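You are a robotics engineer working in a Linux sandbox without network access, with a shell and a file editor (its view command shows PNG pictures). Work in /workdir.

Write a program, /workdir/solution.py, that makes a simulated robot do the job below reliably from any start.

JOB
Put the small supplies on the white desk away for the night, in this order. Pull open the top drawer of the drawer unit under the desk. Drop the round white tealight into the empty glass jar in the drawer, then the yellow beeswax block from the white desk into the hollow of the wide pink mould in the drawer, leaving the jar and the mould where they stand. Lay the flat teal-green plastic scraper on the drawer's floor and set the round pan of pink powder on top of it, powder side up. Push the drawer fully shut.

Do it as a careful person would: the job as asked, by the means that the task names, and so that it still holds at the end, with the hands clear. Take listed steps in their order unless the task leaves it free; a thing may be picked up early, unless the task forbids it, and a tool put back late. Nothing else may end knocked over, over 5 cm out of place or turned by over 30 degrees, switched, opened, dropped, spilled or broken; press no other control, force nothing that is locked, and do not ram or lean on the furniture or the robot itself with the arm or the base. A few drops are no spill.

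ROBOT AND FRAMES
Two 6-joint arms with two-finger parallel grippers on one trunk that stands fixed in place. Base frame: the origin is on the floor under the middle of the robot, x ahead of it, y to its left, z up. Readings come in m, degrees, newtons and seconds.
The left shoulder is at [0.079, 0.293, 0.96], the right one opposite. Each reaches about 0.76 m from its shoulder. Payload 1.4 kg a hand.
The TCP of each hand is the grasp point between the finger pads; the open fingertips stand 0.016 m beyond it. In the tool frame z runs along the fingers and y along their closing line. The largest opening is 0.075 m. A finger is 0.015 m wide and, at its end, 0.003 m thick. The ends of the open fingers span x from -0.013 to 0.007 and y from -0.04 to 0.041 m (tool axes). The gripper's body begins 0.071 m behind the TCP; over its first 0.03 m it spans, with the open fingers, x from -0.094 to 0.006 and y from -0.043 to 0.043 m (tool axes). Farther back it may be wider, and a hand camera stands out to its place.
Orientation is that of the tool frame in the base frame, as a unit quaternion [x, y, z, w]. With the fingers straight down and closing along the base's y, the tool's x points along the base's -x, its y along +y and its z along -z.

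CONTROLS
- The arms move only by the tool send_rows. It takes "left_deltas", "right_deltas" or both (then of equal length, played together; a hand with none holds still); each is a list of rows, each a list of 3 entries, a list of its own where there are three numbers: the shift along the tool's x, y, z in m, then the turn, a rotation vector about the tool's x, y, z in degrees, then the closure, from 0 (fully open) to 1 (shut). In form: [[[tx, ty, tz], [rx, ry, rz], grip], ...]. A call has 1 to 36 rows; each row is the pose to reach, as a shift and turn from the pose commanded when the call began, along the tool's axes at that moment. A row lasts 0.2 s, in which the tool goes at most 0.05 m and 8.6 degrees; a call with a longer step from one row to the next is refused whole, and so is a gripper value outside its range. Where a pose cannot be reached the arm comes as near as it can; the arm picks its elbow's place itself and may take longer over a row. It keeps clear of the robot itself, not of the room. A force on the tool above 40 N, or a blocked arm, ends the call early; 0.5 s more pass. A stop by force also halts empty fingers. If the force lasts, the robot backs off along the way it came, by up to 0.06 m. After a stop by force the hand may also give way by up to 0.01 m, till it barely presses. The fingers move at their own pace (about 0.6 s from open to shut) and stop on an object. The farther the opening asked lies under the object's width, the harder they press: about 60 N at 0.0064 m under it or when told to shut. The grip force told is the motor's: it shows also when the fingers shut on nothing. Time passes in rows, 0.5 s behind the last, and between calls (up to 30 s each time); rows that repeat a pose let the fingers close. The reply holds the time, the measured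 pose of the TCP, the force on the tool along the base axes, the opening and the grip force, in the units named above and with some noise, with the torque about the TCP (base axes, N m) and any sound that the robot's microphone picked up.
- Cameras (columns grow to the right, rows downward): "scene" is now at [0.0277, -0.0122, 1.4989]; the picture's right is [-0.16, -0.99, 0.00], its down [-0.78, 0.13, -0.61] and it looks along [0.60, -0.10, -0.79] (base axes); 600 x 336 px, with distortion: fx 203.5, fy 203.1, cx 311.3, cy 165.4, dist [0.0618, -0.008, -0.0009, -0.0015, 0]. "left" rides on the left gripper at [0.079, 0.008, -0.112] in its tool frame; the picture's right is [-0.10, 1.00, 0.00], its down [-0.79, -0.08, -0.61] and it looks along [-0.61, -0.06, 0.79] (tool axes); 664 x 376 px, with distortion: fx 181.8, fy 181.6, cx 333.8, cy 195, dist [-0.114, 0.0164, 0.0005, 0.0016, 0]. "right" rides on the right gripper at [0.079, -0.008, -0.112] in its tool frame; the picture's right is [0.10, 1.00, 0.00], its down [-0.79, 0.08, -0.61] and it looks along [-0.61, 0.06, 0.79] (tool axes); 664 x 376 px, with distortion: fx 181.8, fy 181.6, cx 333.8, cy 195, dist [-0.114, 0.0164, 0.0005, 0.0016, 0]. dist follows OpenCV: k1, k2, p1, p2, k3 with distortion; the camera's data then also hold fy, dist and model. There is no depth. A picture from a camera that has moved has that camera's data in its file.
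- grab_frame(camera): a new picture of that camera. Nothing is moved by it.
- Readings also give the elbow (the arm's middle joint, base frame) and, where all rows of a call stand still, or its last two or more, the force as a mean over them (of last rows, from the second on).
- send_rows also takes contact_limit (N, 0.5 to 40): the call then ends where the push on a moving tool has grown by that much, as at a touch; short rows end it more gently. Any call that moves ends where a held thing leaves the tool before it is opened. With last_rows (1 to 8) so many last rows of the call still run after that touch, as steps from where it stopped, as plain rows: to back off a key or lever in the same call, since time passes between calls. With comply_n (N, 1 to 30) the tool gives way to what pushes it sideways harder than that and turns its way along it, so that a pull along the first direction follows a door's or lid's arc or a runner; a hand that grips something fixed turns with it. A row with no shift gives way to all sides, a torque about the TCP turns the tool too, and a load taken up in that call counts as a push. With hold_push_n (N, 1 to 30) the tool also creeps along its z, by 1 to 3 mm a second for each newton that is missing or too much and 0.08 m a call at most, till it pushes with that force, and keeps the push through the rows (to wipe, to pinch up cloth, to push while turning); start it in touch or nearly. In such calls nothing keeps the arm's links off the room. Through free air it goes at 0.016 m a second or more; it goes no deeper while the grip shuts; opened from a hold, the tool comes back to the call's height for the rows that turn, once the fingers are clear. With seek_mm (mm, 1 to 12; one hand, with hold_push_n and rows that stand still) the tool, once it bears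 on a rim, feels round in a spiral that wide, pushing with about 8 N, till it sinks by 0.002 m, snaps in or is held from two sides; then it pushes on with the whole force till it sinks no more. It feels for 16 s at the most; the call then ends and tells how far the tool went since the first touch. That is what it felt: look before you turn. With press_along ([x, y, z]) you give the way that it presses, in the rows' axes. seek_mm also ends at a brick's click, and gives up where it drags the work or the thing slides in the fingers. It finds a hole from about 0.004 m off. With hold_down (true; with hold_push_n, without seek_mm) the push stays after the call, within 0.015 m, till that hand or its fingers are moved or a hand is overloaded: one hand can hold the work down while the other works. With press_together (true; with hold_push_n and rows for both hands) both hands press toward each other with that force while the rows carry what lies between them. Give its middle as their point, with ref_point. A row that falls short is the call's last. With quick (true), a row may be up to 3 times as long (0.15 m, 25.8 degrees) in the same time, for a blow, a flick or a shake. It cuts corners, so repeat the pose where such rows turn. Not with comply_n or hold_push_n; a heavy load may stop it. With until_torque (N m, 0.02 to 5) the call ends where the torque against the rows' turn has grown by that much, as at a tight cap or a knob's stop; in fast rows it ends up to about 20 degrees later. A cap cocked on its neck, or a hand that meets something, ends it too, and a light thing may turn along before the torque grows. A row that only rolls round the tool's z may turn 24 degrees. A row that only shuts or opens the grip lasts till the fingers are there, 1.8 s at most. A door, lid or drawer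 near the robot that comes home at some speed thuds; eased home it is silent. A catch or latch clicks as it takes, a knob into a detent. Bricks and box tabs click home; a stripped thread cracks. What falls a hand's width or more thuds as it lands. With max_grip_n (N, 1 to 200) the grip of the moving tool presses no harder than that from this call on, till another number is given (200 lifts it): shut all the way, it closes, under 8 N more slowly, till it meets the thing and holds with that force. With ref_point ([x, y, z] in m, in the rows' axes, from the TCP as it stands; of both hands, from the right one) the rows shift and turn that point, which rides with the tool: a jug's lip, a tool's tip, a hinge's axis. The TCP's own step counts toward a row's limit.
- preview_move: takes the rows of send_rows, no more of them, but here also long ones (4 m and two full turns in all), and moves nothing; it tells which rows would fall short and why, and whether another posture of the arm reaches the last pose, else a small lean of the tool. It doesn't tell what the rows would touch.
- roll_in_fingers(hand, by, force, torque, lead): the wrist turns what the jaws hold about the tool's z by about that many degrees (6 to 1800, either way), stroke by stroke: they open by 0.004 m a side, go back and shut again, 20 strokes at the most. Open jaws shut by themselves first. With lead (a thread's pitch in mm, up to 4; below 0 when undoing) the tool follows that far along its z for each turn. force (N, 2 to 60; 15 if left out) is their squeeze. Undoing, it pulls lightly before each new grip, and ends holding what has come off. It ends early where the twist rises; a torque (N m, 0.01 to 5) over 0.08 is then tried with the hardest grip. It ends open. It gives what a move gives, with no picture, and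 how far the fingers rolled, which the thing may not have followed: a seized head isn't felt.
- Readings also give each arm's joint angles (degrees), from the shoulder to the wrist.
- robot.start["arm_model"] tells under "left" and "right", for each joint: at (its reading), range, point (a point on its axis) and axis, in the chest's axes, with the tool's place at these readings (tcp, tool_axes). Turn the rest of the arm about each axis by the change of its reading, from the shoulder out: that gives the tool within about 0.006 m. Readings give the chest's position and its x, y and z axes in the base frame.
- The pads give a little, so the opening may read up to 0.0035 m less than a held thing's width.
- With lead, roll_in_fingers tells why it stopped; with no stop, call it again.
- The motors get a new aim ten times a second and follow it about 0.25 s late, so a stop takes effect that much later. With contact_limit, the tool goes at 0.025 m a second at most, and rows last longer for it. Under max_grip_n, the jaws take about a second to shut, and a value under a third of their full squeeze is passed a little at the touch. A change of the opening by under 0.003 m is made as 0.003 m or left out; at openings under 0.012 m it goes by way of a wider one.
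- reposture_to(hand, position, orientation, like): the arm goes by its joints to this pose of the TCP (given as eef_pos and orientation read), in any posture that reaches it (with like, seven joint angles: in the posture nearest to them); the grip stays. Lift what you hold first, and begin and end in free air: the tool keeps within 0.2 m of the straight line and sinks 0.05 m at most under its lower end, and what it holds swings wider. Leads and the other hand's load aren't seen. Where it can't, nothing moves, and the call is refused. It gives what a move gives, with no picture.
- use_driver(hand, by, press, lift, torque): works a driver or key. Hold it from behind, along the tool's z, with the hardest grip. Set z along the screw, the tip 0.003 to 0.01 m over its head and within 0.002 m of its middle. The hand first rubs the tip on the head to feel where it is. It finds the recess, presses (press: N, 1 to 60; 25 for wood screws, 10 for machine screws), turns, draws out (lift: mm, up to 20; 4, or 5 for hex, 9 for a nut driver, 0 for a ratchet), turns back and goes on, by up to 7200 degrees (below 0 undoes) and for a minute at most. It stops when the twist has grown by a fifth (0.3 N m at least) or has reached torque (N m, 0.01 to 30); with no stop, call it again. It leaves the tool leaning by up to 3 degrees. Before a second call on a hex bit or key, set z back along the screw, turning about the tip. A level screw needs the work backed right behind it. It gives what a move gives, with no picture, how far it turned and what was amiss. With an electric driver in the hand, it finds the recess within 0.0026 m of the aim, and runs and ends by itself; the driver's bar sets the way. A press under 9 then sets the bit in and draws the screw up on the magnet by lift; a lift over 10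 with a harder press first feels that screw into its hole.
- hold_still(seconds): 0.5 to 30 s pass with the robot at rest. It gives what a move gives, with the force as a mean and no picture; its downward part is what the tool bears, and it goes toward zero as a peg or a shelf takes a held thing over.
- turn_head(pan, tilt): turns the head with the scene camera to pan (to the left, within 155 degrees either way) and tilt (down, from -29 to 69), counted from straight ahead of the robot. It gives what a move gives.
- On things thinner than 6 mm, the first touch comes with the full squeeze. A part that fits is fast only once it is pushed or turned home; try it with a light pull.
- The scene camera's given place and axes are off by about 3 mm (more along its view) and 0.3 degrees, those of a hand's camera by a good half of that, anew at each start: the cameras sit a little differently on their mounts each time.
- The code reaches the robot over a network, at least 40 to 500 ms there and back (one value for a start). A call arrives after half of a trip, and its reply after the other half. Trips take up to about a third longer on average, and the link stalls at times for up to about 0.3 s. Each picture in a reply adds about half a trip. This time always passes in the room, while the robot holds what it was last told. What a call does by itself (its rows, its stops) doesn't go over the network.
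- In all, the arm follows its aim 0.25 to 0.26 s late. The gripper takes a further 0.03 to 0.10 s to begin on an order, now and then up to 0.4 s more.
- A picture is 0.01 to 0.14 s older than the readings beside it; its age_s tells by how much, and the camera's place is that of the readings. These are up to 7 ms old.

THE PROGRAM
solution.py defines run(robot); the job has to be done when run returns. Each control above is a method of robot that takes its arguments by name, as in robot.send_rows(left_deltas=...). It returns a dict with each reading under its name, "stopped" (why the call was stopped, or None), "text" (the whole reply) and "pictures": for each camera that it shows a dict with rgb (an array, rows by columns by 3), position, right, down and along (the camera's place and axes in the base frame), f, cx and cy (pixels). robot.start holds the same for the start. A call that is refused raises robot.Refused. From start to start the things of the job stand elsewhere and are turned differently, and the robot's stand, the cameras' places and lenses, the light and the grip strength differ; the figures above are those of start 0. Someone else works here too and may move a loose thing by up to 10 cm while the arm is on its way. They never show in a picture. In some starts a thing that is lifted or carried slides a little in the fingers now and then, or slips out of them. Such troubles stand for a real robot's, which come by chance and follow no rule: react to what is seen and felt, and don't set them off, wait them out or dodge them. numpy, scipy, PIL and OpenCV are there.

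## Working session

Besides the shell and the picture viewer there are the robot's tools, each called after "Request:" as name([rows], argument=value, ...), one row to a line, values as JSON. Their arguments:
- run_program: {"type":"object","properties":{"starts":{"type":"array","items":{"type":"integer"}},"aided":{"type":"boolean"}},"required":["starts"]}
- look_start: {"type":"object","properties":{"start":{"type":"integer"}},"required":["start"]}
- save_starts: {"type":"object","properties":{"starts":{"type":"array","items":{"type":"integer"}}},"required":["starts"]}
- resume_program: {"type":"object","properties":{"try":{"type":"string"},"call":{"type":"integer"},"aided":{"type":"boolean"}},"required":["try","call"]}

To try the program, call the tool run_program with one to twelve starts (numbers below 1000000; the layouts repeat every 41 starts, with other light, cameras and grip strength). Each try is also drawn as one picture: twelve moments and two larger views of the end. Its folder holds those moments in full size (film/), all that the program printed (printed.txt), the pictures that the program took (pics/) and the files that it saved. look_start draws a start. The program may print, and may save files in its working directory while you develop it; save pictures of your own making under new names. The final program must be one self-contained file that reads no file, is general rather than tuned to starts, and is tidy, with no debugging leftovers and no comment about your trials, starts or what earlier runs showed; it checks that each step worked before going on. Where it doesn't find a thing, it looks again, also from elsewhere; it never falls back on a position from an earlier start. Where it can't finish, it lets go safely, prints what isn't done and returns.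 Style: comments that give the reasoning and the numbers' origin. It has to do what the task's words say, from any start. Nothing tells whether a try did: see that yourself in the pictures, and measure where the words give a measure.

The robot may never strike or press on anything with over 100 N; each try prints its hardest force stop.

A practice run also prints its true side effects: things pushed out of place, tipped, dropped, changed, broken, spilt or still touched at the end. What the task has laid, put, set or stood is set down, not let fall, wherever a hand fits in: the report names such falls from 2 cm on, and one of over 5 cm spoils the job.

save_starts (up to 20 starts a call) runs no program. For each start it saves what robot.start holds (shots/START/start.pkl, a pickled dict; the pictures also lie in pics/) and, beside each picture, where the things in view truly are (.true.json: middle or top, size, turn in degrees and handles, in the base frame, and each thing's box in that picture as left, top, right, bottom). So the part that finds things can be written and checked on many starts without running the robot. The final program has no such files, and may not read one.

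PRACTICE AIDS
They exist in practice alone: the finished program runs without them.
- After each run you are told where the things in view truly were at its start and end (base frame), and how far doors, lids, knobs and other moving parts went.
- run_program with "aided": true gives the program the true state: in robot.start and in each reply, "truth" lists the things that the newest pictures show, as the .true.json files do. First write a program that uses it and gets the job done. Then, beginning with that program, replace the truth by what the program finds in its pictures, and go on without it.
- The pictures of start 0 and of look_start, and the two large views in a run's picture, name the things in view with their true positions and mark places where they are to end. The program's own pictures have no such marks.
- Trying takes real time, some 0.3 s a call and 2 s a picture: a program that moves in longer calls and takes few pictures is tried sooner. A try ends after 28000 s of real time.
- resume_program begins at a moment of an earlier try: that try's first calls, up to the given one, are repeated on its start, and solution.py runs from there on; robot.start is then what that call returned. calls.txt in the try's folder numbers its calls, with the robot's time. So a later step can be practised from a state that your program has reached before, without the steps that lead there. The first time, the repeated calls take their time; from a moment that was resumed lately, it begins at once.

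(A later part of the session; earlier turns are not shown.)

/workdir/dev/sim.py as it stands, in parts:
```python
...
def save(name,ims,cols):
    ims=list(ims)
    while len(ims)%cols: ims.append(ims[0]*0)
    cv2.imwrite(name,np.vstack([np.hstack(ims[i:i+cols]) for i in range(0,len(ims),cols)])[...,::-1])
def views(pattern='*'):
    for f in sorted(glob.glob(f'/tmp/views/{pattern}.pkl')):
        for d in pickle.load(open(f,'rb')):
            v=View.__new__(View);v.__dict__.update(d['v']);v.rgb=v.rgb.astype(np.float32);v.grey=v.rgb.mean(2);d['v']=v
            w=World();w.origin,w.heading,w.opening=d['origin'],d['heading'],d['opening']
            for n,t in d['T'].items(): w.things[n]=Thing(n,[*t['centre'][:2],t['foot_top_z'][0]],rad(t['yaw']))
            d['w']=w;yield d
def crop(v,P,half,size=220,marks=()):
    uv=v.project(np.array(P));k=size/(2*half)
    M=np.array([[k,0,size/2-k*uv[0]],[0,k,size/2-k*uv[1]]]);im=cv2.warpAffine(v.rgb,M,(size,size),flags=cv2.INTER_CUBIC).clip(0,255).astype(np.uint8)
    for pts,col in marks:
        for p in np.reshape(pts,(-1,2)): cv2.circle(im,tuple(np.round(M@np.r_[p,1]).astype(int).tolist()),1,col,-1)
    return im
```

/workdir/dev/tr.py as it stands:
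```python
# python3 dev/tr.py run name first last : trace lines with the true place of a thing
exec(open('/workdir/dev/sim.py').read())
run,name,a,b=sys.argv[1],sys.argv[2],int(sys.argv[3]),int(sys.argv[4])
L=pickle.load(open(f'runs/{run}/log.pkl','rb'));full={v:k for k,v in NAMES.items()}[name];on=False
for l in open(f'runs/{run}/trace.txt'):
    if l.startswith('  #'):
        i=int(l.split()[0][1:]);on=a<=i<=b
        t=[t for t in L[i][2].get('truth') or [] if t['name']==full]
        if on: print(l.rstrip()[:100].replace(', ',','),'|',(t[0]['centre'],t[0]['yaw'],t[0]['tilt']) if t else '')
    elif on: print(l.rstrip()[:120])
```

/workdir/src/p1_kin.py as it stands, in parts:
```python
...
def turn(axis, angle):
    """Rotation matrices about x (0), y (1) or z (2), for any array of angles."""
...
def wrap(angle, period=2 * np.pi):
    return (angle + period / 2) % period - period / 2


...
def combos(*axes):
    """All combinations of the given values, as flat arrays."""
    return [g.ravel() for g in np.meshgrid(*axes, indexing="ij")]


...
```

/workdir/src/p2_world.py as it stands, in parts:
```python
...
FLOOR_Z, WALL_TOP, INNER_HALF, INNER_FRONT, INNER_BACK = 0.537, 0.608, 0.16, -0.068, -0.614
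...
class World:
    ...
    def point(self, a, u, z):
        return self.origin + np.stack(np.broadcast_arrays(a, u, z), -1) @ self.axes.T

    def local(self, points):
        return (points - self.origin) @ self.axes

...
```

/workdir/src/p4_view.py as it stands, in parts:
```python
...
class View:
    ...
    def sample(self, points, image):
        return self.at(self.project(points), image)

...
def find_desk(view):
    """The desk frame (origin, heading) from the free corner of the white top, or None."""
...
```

View /tmp/m.png

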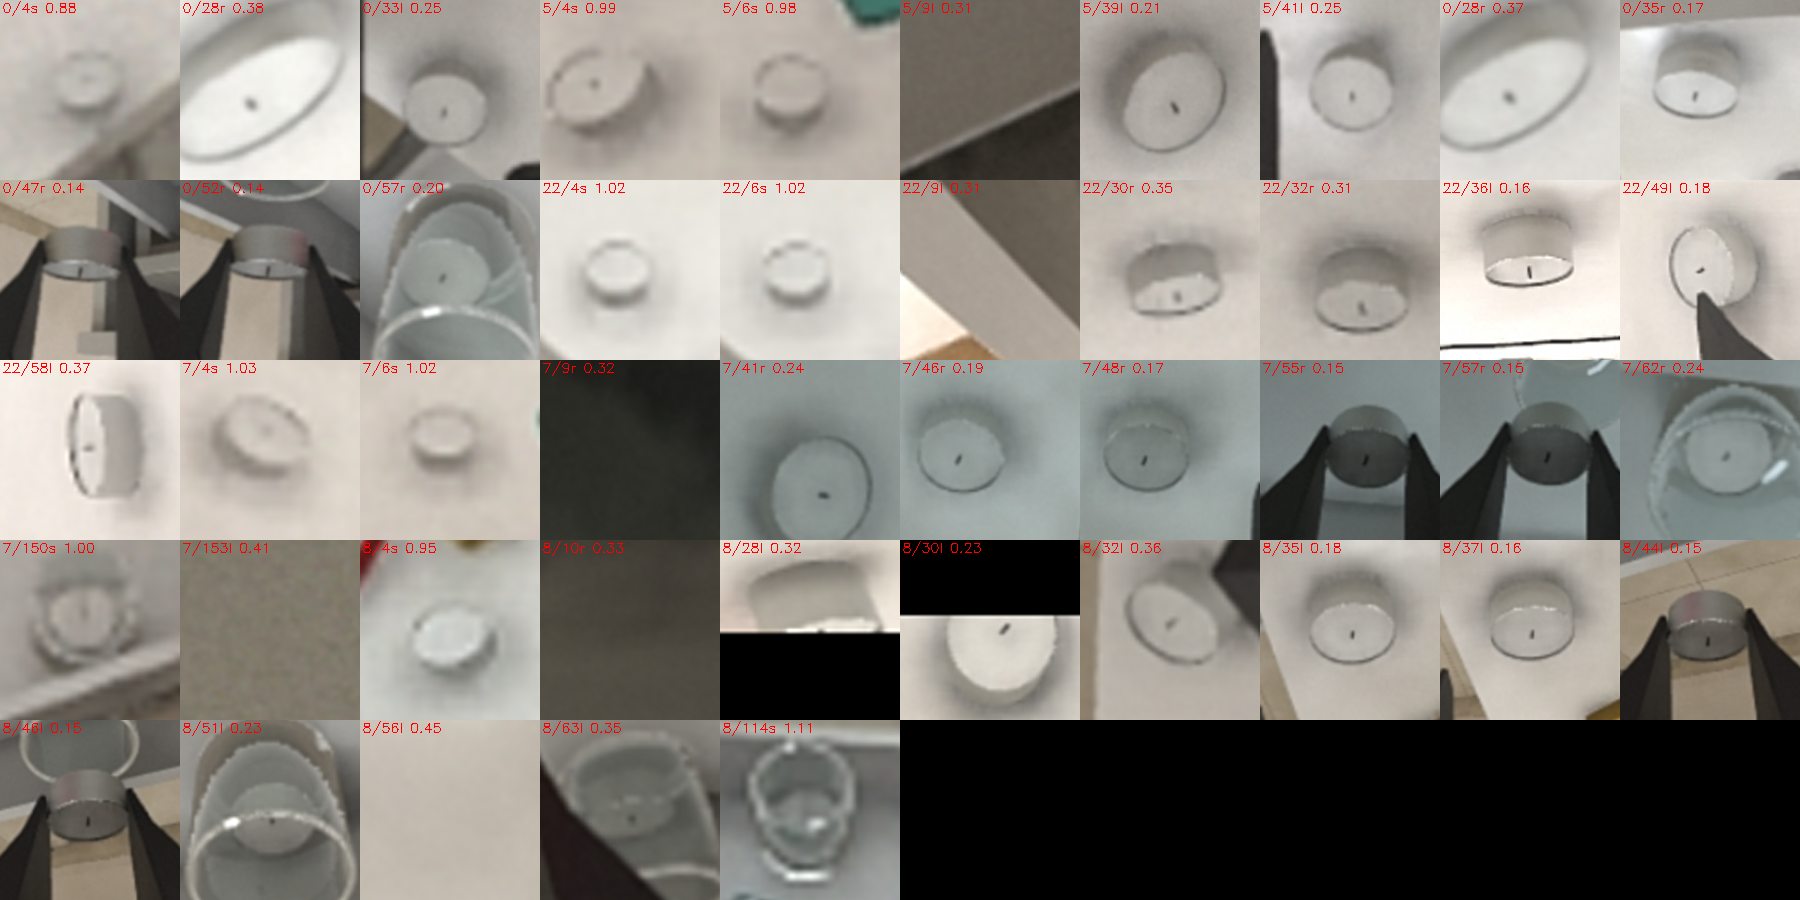

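```bash
cd /workdir; python3 dev/tr.py 010_start7 scraper 88 99; cat > /tmp/t7.py <<'E'
exec(open('/workdir/dev/sim.py').read())
ims=[]
for name,n in (('block',10),('scraper',20),('pan',10),('jar',20),('mould',10)):
  seen=set();got=[]
  for d in views():
    v=d['v'];t=d['w'].things.get(name)
    if t is None or d['cam']=='scene': continue
    P=t.pos+[0,0,t.height];dist=np.linalg.norm(P-v.pos)
    if np.isnan(v.sample(P[None],v.grey))[0] or dist>.25 or (t.pos[2]<.7 and (d['opening']<.5 or d['pose'][0][2]>.75)): continue
    key=(d['run'][4:],d['cam'],round(dist*40),round(t.pos[2],2))
    if key in seen: continue
    seen.add(key)
    im=crop(v,P,t.length*.85/dist*182,180);cv2.putText(im,f"{d['run'][9:]}/{d['i']}{d['cam'][0]} {dist:.2f}",(2,12),0,.45,(255,0,0));got.append(im)
  got=[got[k] for k in np.unique(np.linspace(0,len(got)-1,n).astype(int))]
  ims+=got+[got[0]*0]*(-len(got)%10)
save('/tmp/m.png',ims,10)
E
python3 /tmp/t7.py
```

```text
  #88 178.4 r n=3 [0.4653,-0.6053,0.8173] F[1.4,-1.0,0.8] w=0.0752 g=0.0 | ([0.423, -0.643, 0.753], 60.0, 0)
  #89 185.1 r n=30 [0.4247,-0.6419,0.8176] F[2.8,-2.0,-1.2] w=0.0752 g=0.2 | ([0.423, -0.643, 0.753], 60.0, 0)
  #90 grab_frame {'camera': 'right'} | ([0.423, -0.643, 0.753], 60.0, 0)
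  #91 186.7 r n=4 [0.4238,-0.6402,0.7909] F[-2.2,2.7,1.6] w=0.0752 g=0.0 | ([0.423, -0.643, 0.753], 60.0, 0)
  #92 grab_frame {'camera': 'right'} | ([0.423, -0.643, 0.753], 60.0, 0)
  #93 188.9 r n=7 [0.4255,-0.6406,0.7719] F[4.1,-3.7,4.4] w=0.0752 g=0.0 | ([0.423, -0.643, 0.753], 60.0, 0)
touch True [0.0013 0.0004 0.005 ]
  #94 190.1 r n=3 [0.4227,-0.6396,0.773] F[-4.5,4.7,0.7] w=0.0752 g=0.0 | ([0.423, -0.643, 0.753], 60.0, 0)
  #95 193.3 r n=7 [0.4244,-0.6405,0.7744] F[-3.3,2.6,0.7] w=0.0492 g=18.7 | ([0.417, -0.64, 0.754], 60.0, 0)
grip 0.0492 0.05 [0.0002 0.0005 0.0075]
  #96 195.0 r n=6 [0.4243,-0.6387,0.8163] F[5.0,-5.4,-2.5] w=0.0492 g=19.6 | ([0.416, -0.639, 0.795], 60.0, 1)
  #97 grab_frame {'camera': 'right'} | ([0.416, -0.639, 0.795], 60.0, 1)
  #98 196.7 r n=36 [0.4243,-0.6399,0.8194] F[6.2,-5.1,0.1] w=0.0212 g=0.1 stopped in row 1 (righ | ([0.423, -0.613, 0.753], 52.0, 0)
  #99 grab_frame {'camera': 'right'} | ([0.423, -0.613, 0.753], 52.0, 0)
```

View /tmp/m.png

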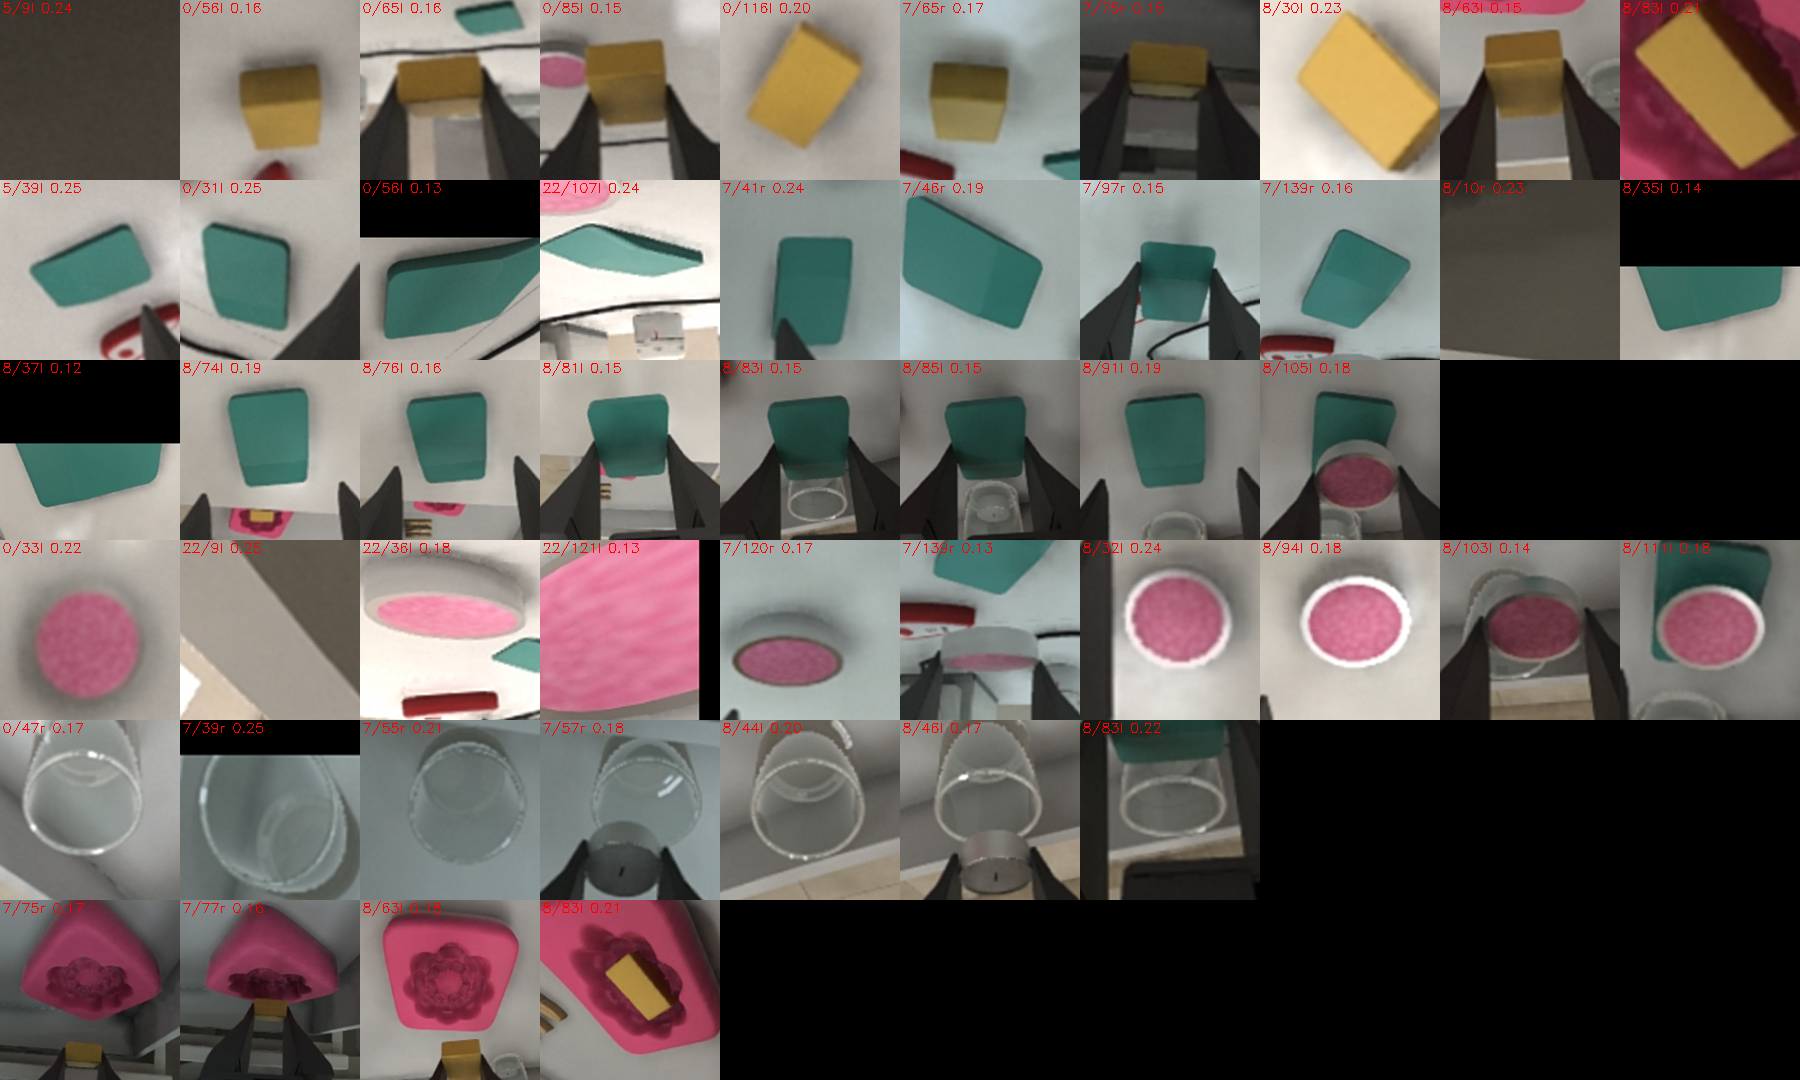

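```bash
cd /workdir; cat > /tmp/t8.py <<'E'
exec(open('/workdir/dev/sim.py').read())
S={}
for d in views():
    v,w=d['v'],d['w']
    if d['cam']=='scene' and d['i']<8:
        f=find_desk(v);print(d['run'],d['i'],None if f is None else (w.local(f[0])[:2]*1000,np.degrees(wrap(f[1]-w.heading)).round(2)))
    pts=[w.point(*combos(np.arange(-.3,-.02,.02),np.arange(-.5,.2,.02)),.75)] if v.pos[2]>.78 else []
    if w.opening>.5: pts+=[w.point(*combos(np.arange(.05,.44,.02),np.arange(-.12,.13,.02)),FLOOR_Z)]
    if not pts: continue
    P=np.vstack(pts);c=np.stack([v.sample(P,v.rgb[...,k]) for k in range(3)],1);c=c[np.isfinite(c[:,0])]
    if len(c)<20: continue
    wb=np.median(c/c.mean(1,keepdims=True),0)
    def add(n,P):
        c=np.stack([v.sample(P,v.rgb[...,k]/wb[k]) for k in range(3)],1);c=c[np.isfinite(c[:,0])]
        if len(c)>=3:
            c=np.median(c,0);S.setdefault((n,d['cam']=='scene'),[]).append([np.log((c[0]+10)/(c[1]+10)),np.log((c[2]+10)/(c[1]+10)),c.max()])
    for n,t in w.things.items():
        if (t.pos[2]<.7 and w.opening<.5) or v.pos[2]<t.pos[2]+.05 or (d['cam']!='scene' and np.linalg.norm(v.pos-t.pos)>.4): continue
        o=np.array([[0,0,0],[.004,0,0],[-.004,0,0],[0,.004,0],[0,-.004,0]]) if n!='mould' else np.array([[.04,.04,0],[-.04,.04,0],[.04,-.04,0],[-.04,-.04,0]])@turn(2,t.yaw).T
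        add(n,t.pos+[0,0,t.height]+o)
    if w.opening>.5:
        add('dfloor',pts[-1]);add('room',w.point(*combos(np.arange(.6,.9,.05),np.arange(-.2,.2,.05)),0.))
        if d['pegs']: add('peg',np.array(d['pegs'])+[0,0,.005])
    if v.pos[2]>.78: add('desk',pts[0])
for k in sorted(S):
    a=np.array(S[k]);print(k,len(a),'l1',np.percentile(a[:,0],[10,50,90]).round(2),'l2',np.percentile(a[:,1],[10,50,90]).round(2),'max',np.percentile(a[:,2],[10,50,90]).round())
E
python3 /tmp/t8.py
```

```text
008_start0 4 (array([-2.099,  6.657]), np.float64(0.11))
008_start0 6 (array([-2.484,  5.85 ]), np.float64(0.12))
008_start5 4 (array([-7.23 ,  6.701]), np.float64(-0.03))
008_start5 6 (array([-2.392, -5.333]), np.float64(-0.12))
009_start0 4 (array([-2.099,  6.657]), np.float64(0.11))
009_start0 6 (array([-2.484,  5.85 ]), np.float64(0.12))
010_start0 4 (array([-2.099,  6.656]), np.float64(0.11))
010_start0 6 (array([-2.484,  5.846]), np.float64(0.12))
010_start22 4 (array([9.931, 2.093]), np.float64(0.05))
010_start22 6 (array([-475.53 ,  259.801]), np.float64(93.35))
010_start7 4 (array([ 8.589, -0.081]), np.float64(1.03))
010_start7 6 (array([ 2.582, -2.531]), np.float64(0.97))
010_start8 4 (array([ 5.622, -2.638]), np.float64(0.1))
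010_start8 6 (array([ 4.331, -2.375]), np.float64(0.17))
('block', False) 67 l1 [0.16 0.18 0.2 ] l2 [-0.68 -0.57 -0.47] max [100. 155. 182.]
('block', True) 23 l1 [0.16 0.16 0.18] l2 [-0.55 -0.53 -0.5 ] max [181. 199. 227.]
('desk', False) 124 l1 [-0.    0.    0.01] l2 [-0.01 -0.    0.  ] max [170. 187. 238.]
('desk', True) 25 l1 [0.   0.   0.01] l2 [-0. -0.  0.] max [190. 200. 219.]
('dfloor', False) 86 l1 [-0.01  0.    0.05] l2 [-0.01  0.    0.02] max [119. 158. 183.]
('dfloor', True) 9 l1 [-0.01 -0.01 -0.  ] l2 [0.01 0.01 0.01] max [157. 161. 165.]
('jar', False) 18 l1 [-0.04 -0.03 -0.02] l2 [-0.03 -0.02 -0.01] max [ 94. 114. 150.]
('jar', True) 9 l1 [-0.04 -0.03 -0.01] l2 [-0.02 -0.01 -0.  ] max [ 99. 124. 143.]
('mould', False) 31 l1 [0.48 0.84 0.87] l2 [0.21 0.34 0.37] max [137. 179. 207.]
('mould', True) 9 l1 [0.76 0.78 0.81] l2 [0.31 0.33 0.34] max [147. 167. 194.]
('pan', False) 72 l1 [0.02 0.46 0.53] l2 [-0.01  0.22  0.25] max [114. 177. 225.]
('pan', True) 24 l1 [0.46 0.49 0.51] l2 [0.21 0.22 0.24] max [182. 195. 225.]
('peg', False) 29 l1 [0.05 0.1  0.14] l2 [-0.24 -0.19 -0.06] max [115. 141. 157.]
('peg', True) 2 l1 [0.09 0.09 0.1 ] l2 [-0.15 -0.15 -0.15] max [134. 138. 142.]
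('roller', False) 45 l1 [0.01 0.31 0.95] l2 [0.   0.01 0.02] max [ 78. 136. 206.]
('roller', True) 15 l1 [0.04 0.06 0.14] l2 [0.   0.01 0.02] max [196. 212. 220.]
('room', False) 59 l1 [-0.01  0.01  0.65] l2 [-0.04  0.    0.24] max [130. 156. 189.]
('room', True) 5 l1 [0.04 0.04 0.06] l2 [-0.1  -0.09 -0.08] max [132. 141. 148.]
('scraper', False) 62 l1 [-0.64 -0.51 -0.3 ] l2 [-0.06 -0.04 -0.03] max [ 75. 118. 160.]
('scraper', True) 24 l1 [-0.57 -0.51 -0.17] l2 [-0.05 -0.03  0.02] max [122. 139. 162.]
('tealight', False) 54 l1 [-0.03 -0.    0.01] l2 [-0.03 -0.01  0.01] max [ 91. 159. 216.]
('tealight', True) 23 l1 [-0.01 -0.01 -0.  ] l2 [-0.    0.01  0.01] max [173. 187. 214.]
```

```bash
cd /workdir; ls; wc -l src/* dev/*; cat build.sh
```

```text
__pycache__
build.sh
dev
kin0.py
pics
runs
shots
solution.py
src
start0
t.py
tab.py
   37 src/dev_a.py
   22 src/dev_b.py
   39 src/dev_log.py
  120 src/p1_kin.py
  128 src/p2_world.py
  220 src/p3_arm.py
  211 src/p4_view.py
  123 src/p6_drawer.py
  164 src/p7_plan.py
  171 src/p8_job.py
   13 dev/cache.py
   35 dev/cam.py
   22 dev/ex.py
   24 dev/ex1.py
   26 dev/ex2.py
   22 dev/ex3.py
   26 dev/ex4.py
   35 dev/fit0.py
   35 dev/kin.py
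   39 dev/man.py
   13 dev/mos.py
   62 dev/sim.py
   10 dev/tr.py
 1597 total
#!/bin/sh
# ./build.sh dev_a  -> development build;  ./build.sh  -> final program
cd /workdir
if [ -n "$1" ]; then cat src/p*.py src/dev_log.py src/$1.py > solution.py; else cat src/p*.py | grep -v '\.say(' > solution.py; fi
python3 -m py_compile solution.py
```

```bash
cd /workdir; cat src/p1_kin.py src/p2_world.py
```

```text
import numpy as np
import cv2
from scipy.ndimage import gaussian_filter, gaussian_filter1d, map_coordinates
from scipy.spatial.transform import Rotation

UP = np.array([0.0, 0.0, 1.0])
rad = np.radians


class Trouble(Exception):
    """A step that cannot be finished; the text says why."""


# ---------------------------------------------------------------- kinematics
# Link lengths are those of robot.start["arm_model"], brought to its zero posture. Joints are
# signed so that both arms share one model: azimuth, shoulder, elbow, wrist pitch, yaw and roll.
SIDE = {"left": 1.0, "right": -1.0}
UPPER, FORE, FORE_RISE, WRIST = 0.264, 0.245, 0.06, 0.074
WRIST_TO_TCP = np.array([0.044, 0.0, 0.1663])          # tool axes
LINK_TO_TOOL = np.array([[0, 0, 1.0], [0, 1, 0], [-1, 0, 0]])
# The joints' ranges less 3 degrees; the elbow stays 8 degrees short of straight (13.8).
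Q_LOW = rad([-140, -60, 22, -85, -80, -115])
Q_HIGH = rad([140, 115, 168, 85, 80, 115])


def turn(axis, angle):
    """Rotation matrices about x (0), y (1) or z (2), for any array of angles."""
    c, s = np.cos(angle), np.sin(angle)
    i, j = (axis + 1) % 3, (axis + 2) % 3
    m = np.zeros(np.shape(angle) + (3, 3))
    m[..., axis, axis] = 1
    m[..., i, i] = m[..., j, j] = c
    m[..., j, i], m[..., i, j] = s, -s
    return m


def unit(v):
    return v / np.maximum(np.linalg.norm(v, axis=-1, keepdims=True), 1e-12)


def wrap(angle, period=2 * np.pi):
    return (angle + period / 2) % period - period / 2


def apply(rot, v):
    return (rot @ np.asarray(v, float)[..., None])[..., 0]


def combos(*axes):
    """All combinations of the given values, as flat arrays."""
    return [g.ravel() for g in np.meshgrid(*axes, indexing="ij")]


def mount(hand):
    return np.array([0.06, 0.3 * SIDE[hand], 0.96])


def tool_axes(azimuth, pitch, yaw, roll):
    return turn(2, azimuth) @ turn(1, pitch) @ turn(2, yaw) @ turn(0, roll) @ LINK_TO_TOOL


def tool_angles(q):
    """The four angles that make up the tool's orientation."""
    return np.stack([q[..., 0], q[..., 1:4].sum(-1) - np.pi / 2, q[..., 4], q[..., 5]], -1)


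def forward(hand, q):
    """TCP, tool axes and points along the links (shoulder, elbow, the forearm's root, wrist
    pitch joint, wrist centre, wrist yaw motor)."""
    base = turn(2, q[..., 0])
    upper = base @ turn(1, q[..., 1])
    fore = upper @ turn(1, q[..., 2] - np.pi / 2)
    link = fore @ turn(1, q[..., 3])
    shoulder = mount(hand) + 0.02 * base[..., 0]
    elbow = shoulder + UPPER * upper[..., 2]
    root = elbow + FORE_RISE * fore[..., 2]
    pitch = root + FORE * fore[..., 0]
    wrist = pitch + WRIST * link[..., 0]
    rot = link @ turn(2, q[..., 4]) @ turn(0, q[..., 5]) @ LINK_TO_TOOL
    points = np.stack([shoulder, elbow, root, pitch, wrist, wrist + 0.052 * link[..., 2]], -2)
    return wrist + rot @ WRIST_TO_TCP, rot, points


def wrist_angles(hand, pos, rot):
    wrist = pos - rot @ WRIST_TO_TCP - mount(hand)
    azimuth = np.arctan2(wrist[..., 1], wrist[..., 0])
    m = turn(2, -azimuth) @ rot @ LINK_TO_TOOL.T
    return wrist, np.stack([azimuth, np.arctan2(-m[..., 2, 0], m[..., 0, 0]),
                            np.arcsin(np.clip(m[..., 1, 0], -1, 1)),
                            np.arctan2(-m[..., 1, 2], m[..., 1, 1])], -1)


def inverse(hand, pos, rot):
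    """Joint angles, elbow up. Beyond the reach the elbow reads straight, which is out of range."""
    wrist, angles = wrist_angles(hand, pos, rot)
    azimuth, pitch, yaw, roll = np.moveaxis(angles, -1, 0)
    r = np.hypot(wrist[..., 0], wrist[..., 1]) - 0.02 - WRIST * np.cos(pitch)
    z = wrist[..., 2] + WRIST * np.sin(pitch)
    fore = np.hypot(FORE, FORE_RISE)
    bend = np.arccos(np.clip((r * r + z * z - UPPER ** 2 - fore ** 2) / (2 * UPPER * fore), -1, 1))
    shoulder = np.arctan2(r, z) - np.arctan2(fore * np.sin(bend), UPPER + fore * np.cos(bend))
    elbow = bend + np.arctan2(FORE_RISE, FORE)
    return np.stack([azimuth, shoulder, elbow, pitch - shoulder - elbow + np.pi / 2, yaw, roll], -1)


def slack(q):
    """How far the tightest joint is from its end; negative when out of range."""
    return np.minimum(q - Q_LOW, Q_HIGH - q).min(-1)


def pointing(yaw, tilt):
    """Tool axes with a level closing line. The camera is on the side opposite to the heading
    `yaw`; a positive tilt swings the fingers toward that heading and lowers the camera."""
    return turn(2, yaw) @ turn(1, -np.asarray(tilt)) @ np.diag([-1.0, 1.0, -1.0])


def heading_of(rot):
    return np.arctan2(-rot[0, 1], rot[1, 1])


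# ------------------------------------------------------------------ the room
# The furniture was measured in calibrated pictures. Its place and heading are found anew at
# every start. The desk frame has its origin on the floor under the shut top handle, with `a`
# the way the drawer opens, `u` along the desk's edge (toward its free end) and z up.
DESK_TOP, DESK_EDGE, DESK_END, DESK_START = 0.75, -0.002, 0.236, -0.98
CLEAR_DEPTH = 0.34                  # the strip in front of the cord, where the supplies lie
TRAVEL = 0.535                      # of the drawer
BAR_Z, BAR_WIDTH = 0.57, 0.012      # the handle
PANEL_FACE, PANEL_BACK, PANEL_TOP, PANEL_HALF = -0.04, -0.058, 0.63, 0.2
FLOOR_Z, WALL_TOP, INNER_HALF, INNER_FRONT, INNER_BACK = 0.537, 0.608, 0.16, -0.068, -0.614
# Length, width, height and corner radius of the loose things.
SIZE = {"tealight": (0.038, 0.038, 0.017, 0.019), "block": (0.045, 0.03, 0.016, 0.002),
        "scraper": (0.075, 0.05, 0.007, 0.005), "pan": (0.05, 0.05, 0.012, 0.025),
        "roller": (0.08, 0.038, 0.016, 0.012), "jar": (0.063, 0.063, 0.068, 0.0315),
        "mould": (0.11, 0.11, 0.035, 0.015), "pegs": (0.09, 0.09, 0.015, 0.002)}

# The hand as spheres (x, y, z, radius in tool axes), from pictures of it. A finger is a triangular
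# plate that thickens from 3 mm at the tip to 24 mm at the root; its y counts from the pad.
TIP = 0.016
FINGER = np.array([[0.004, 0.002, 0.014, 0.002], [-0.004, 0.002, 0.014, 0.002],
                   [0.002, 0.005, -0.004, 0.005], [-0.017, 0.005, -0.004, 0.005],
                   [-0.001, 0.008, -0.026, 0.008], [-0.034, 0.008, -0.026, 0.008],
                   [-0.004, 0.012, -0.05, 0.012], [-0.045, 0.012, -0.05, 0.012],
                   [-0.083, 0.012, -0.062, 0.012]])
BODY = np.array([[x, y, -0.074, 0.014] for x in (-0.082, -0.044, -0.006) for y in (-0.032, 0, 0.032)]
                + [[-0.044, 0, z, 0.034] for z in (-0.105, -0.135, -0.17)]
                + [[-0.085, 0, -0.1, 0.016], [0.01, 0, -0.122, 0.012], [0.045, 0, -0.122, 0.012]])
CAMERA_BALL = np.array([0.086, 0.008, -0.121, 0.018])
SIGHT = np.array([-0.26, 0.0, 0.966])   # a line of sight that passes well clear of the fingertips
TIPS = 8                            # the first spheres of a hand are those of its fingertips
# The arm as spheres: between which two points of forward(), how far along, and the radius.
LINKS = np.array([[5, 5, 0, 0.043], [3, 4, 0.5, 0.04], [3, 3, 0, 0.045], [2, 3, 0.8, 0.038],
                  [2, 3, 0.6, 0.038], [2, 3, 0.4, 0.038], [2, 3, 0.2, 0.04], [2, 2, 0, 0.045],
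                  [1, 1, 0, 0.05], [0, 1, 0.75, 0.04]])


class Thing:
    """A loose thing: the middle of its foot (base frame) and the heading of its long side."""

    def __init__(self, name, pos, yaw=0.0):
        self.name, self.pos, self.yaw = name, np.array(pos, float), float(yaw)
        self.length, self.width, self.height, self.corner = SIZE[name]
        self.round = self.width == 2 * self.corner

    def solid(self):
        return (*self.pos[:2], self.yaw, self.length / 2, self.width / 2, self.corner,
                self.pos[2], self.pos[2] + self.height)


def distance(points, solid):
    """Signed distance to an upright prism (x, y, yaw, half length, half width, corner radius,
    bottom, top)."""
    x, y, yaw, half_l, half_w, corner, low, high = solid
    dx, dy, c, s = points[..., 0] - x, points[..., 1] - y, np.cos(yaw), np.sin(yaw)
    a = np.abs(c * dx + s * dy) - (half_l - corner)
    b = np.abs(c * dy - s * dx) - (half_w - corner)
    flat = np.sqrt(np.maximum(a, 0) ** 2 + np.maximum(b, 0) ** 2) + np.minimum(np.maximum(a, b), 0) - corner
    tall = np.maximum(low - points[..., 2], points[..., 2] - high)
    return np.sqrt(np.maximum(flat, 0) ** 2 + np.maximum(tall, 0) ** 2) + np.minimum(np.maximum(flat, tall), 0)


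class World:
    """What is known of the room."""

    def __init__(self):
        self.origin, self.heading = None, 0.0
        self.opening = 0.0
        self.things = {}

    @property
    def axes(self):
        return turn(2, self.heading)

    def point(self, a, u, z):
        return self.origin + np.stack(np.broadcast_arrays(a, u, z), -1) @ self.axes.T

    def local(self, points):
        return (points - self.origin) @ self.axes

    def box(self, a0, a1, u0, u1, z0, z1):
        x, y, _ = self.point((a0 + a1) / 2, (u0 + u1) / 2, 0.0)
        return x, y, self.heading, (a1 - a0) / 2, (u1 - u0) / 2, 0.0, z0, z1

    def in_drawer(self, pos):
        return pos[2] < PANEL_TOP

    def overhang(self, points):
        """How far points are from being well over the desk or the open drawer."""
        flat = points * [1, 1, 0]
        return np.maximum(0, np.minimum(
            distance(flat, self.box(-CLEAR_DEPTH, -0.04, DESK_START, DESK_END - 0.04, -1, 1)),
            distance(flat, self.box(-0.1, self.opening + INNER_FRONT - 0.04, -0.11, 0.11, -1, 1))))

    def slide_to(self, opening):
        """Note the drawer's new opening; what stands in it rides along."""
        for thing in self.things.values():
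            if self.in_drawer(thing.pos):
                thing.pos = thing.pos + (opening - self.opening) * self.axes[:, 0]
        self.opening = opening

    def solids(self, skip=()):
        """The obstacles by name: the robot's own stand, the furniture and the loose things. The
        "strip" stands for things on the desk that have been moved since they were seen."""
        found = {"platform": (0.04, 0, 0, 0.115, 0.41, 0, 0.865, 0.9),
                 "column": (0, 0, 0, 0.07, 0.07, 0.07, 0, 1.6)}
        if self.origin is not None:
            s = self.opening
            found.update(
                desk=self.box(-1.0, DESK_EDGE, -1.6, DESK_END, 0.725, DESK_TOP),
                strip=self.box(-CLEAR_DEPTH, DESK_EDGE, -0.6, DESK_END, DESK_TOP, DESK_TOP + 0.018),
                cord=self.box(-0.39, -CLEAR_DEPTH, -0.5, 0.2, DESK_TOP, 0.76),
                clutter=self.box(-1.0, -0.385, -1.6, DESK_END, DESK_TOP, 0.875),
                shelf=self.box(-1.0, -0.68, -1.6, 0.0, DESK_TOP, 1.25),
                side_desk=self.box(-0.33, 1.2, -1.6, DESK_START, 0.0, 0.9),
                unit=self.box(-0.7, PANEL_FACE, -0.205, DESK_END, 0.0, 0.65),
                low_handle=self.box(PANEL_FACE, 0.006, -0.085, 0.085, 0.39, 0.42),
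                panel=self.box(s + PANEL_BACK, s + PANEL_FACE, -PANEL_HALF, PANEL_HALF, 0.497, PANEL_TOP),
                handle=self.box(s + PANEL_FACE, s + 0.006, -0.085, 0.085, BAR_Z - 0.006, BAR_Z + 0.006))
            if s > 0.02:
                found.update(
                    floor=self.box(PANEL_FACE, s + PANEL_FACE, -0.175, 0.175, 0.51, FLOOR_Z),
                    front_wall=self.box(s + INNER_FRONT, s + PANEL_BACK, -0.175, 0.175, 0.51, WALL_TOP),
                    near_wall=self.box(PANEL_FACE, s + PANEL_FACE, -0.175, -INNER_HALF, 0.51, WALL_TOP),
                    far_wall=self.box(PANEL_FACE, s + PANEL_FACE, INNER_HALF, 0.175, 0.51, WALL_TOP))
        found.update({name: thing.solid() for name, thing in self.things.items()})
        return {name: solid for name, solid in found.items() if name not in skip}
```

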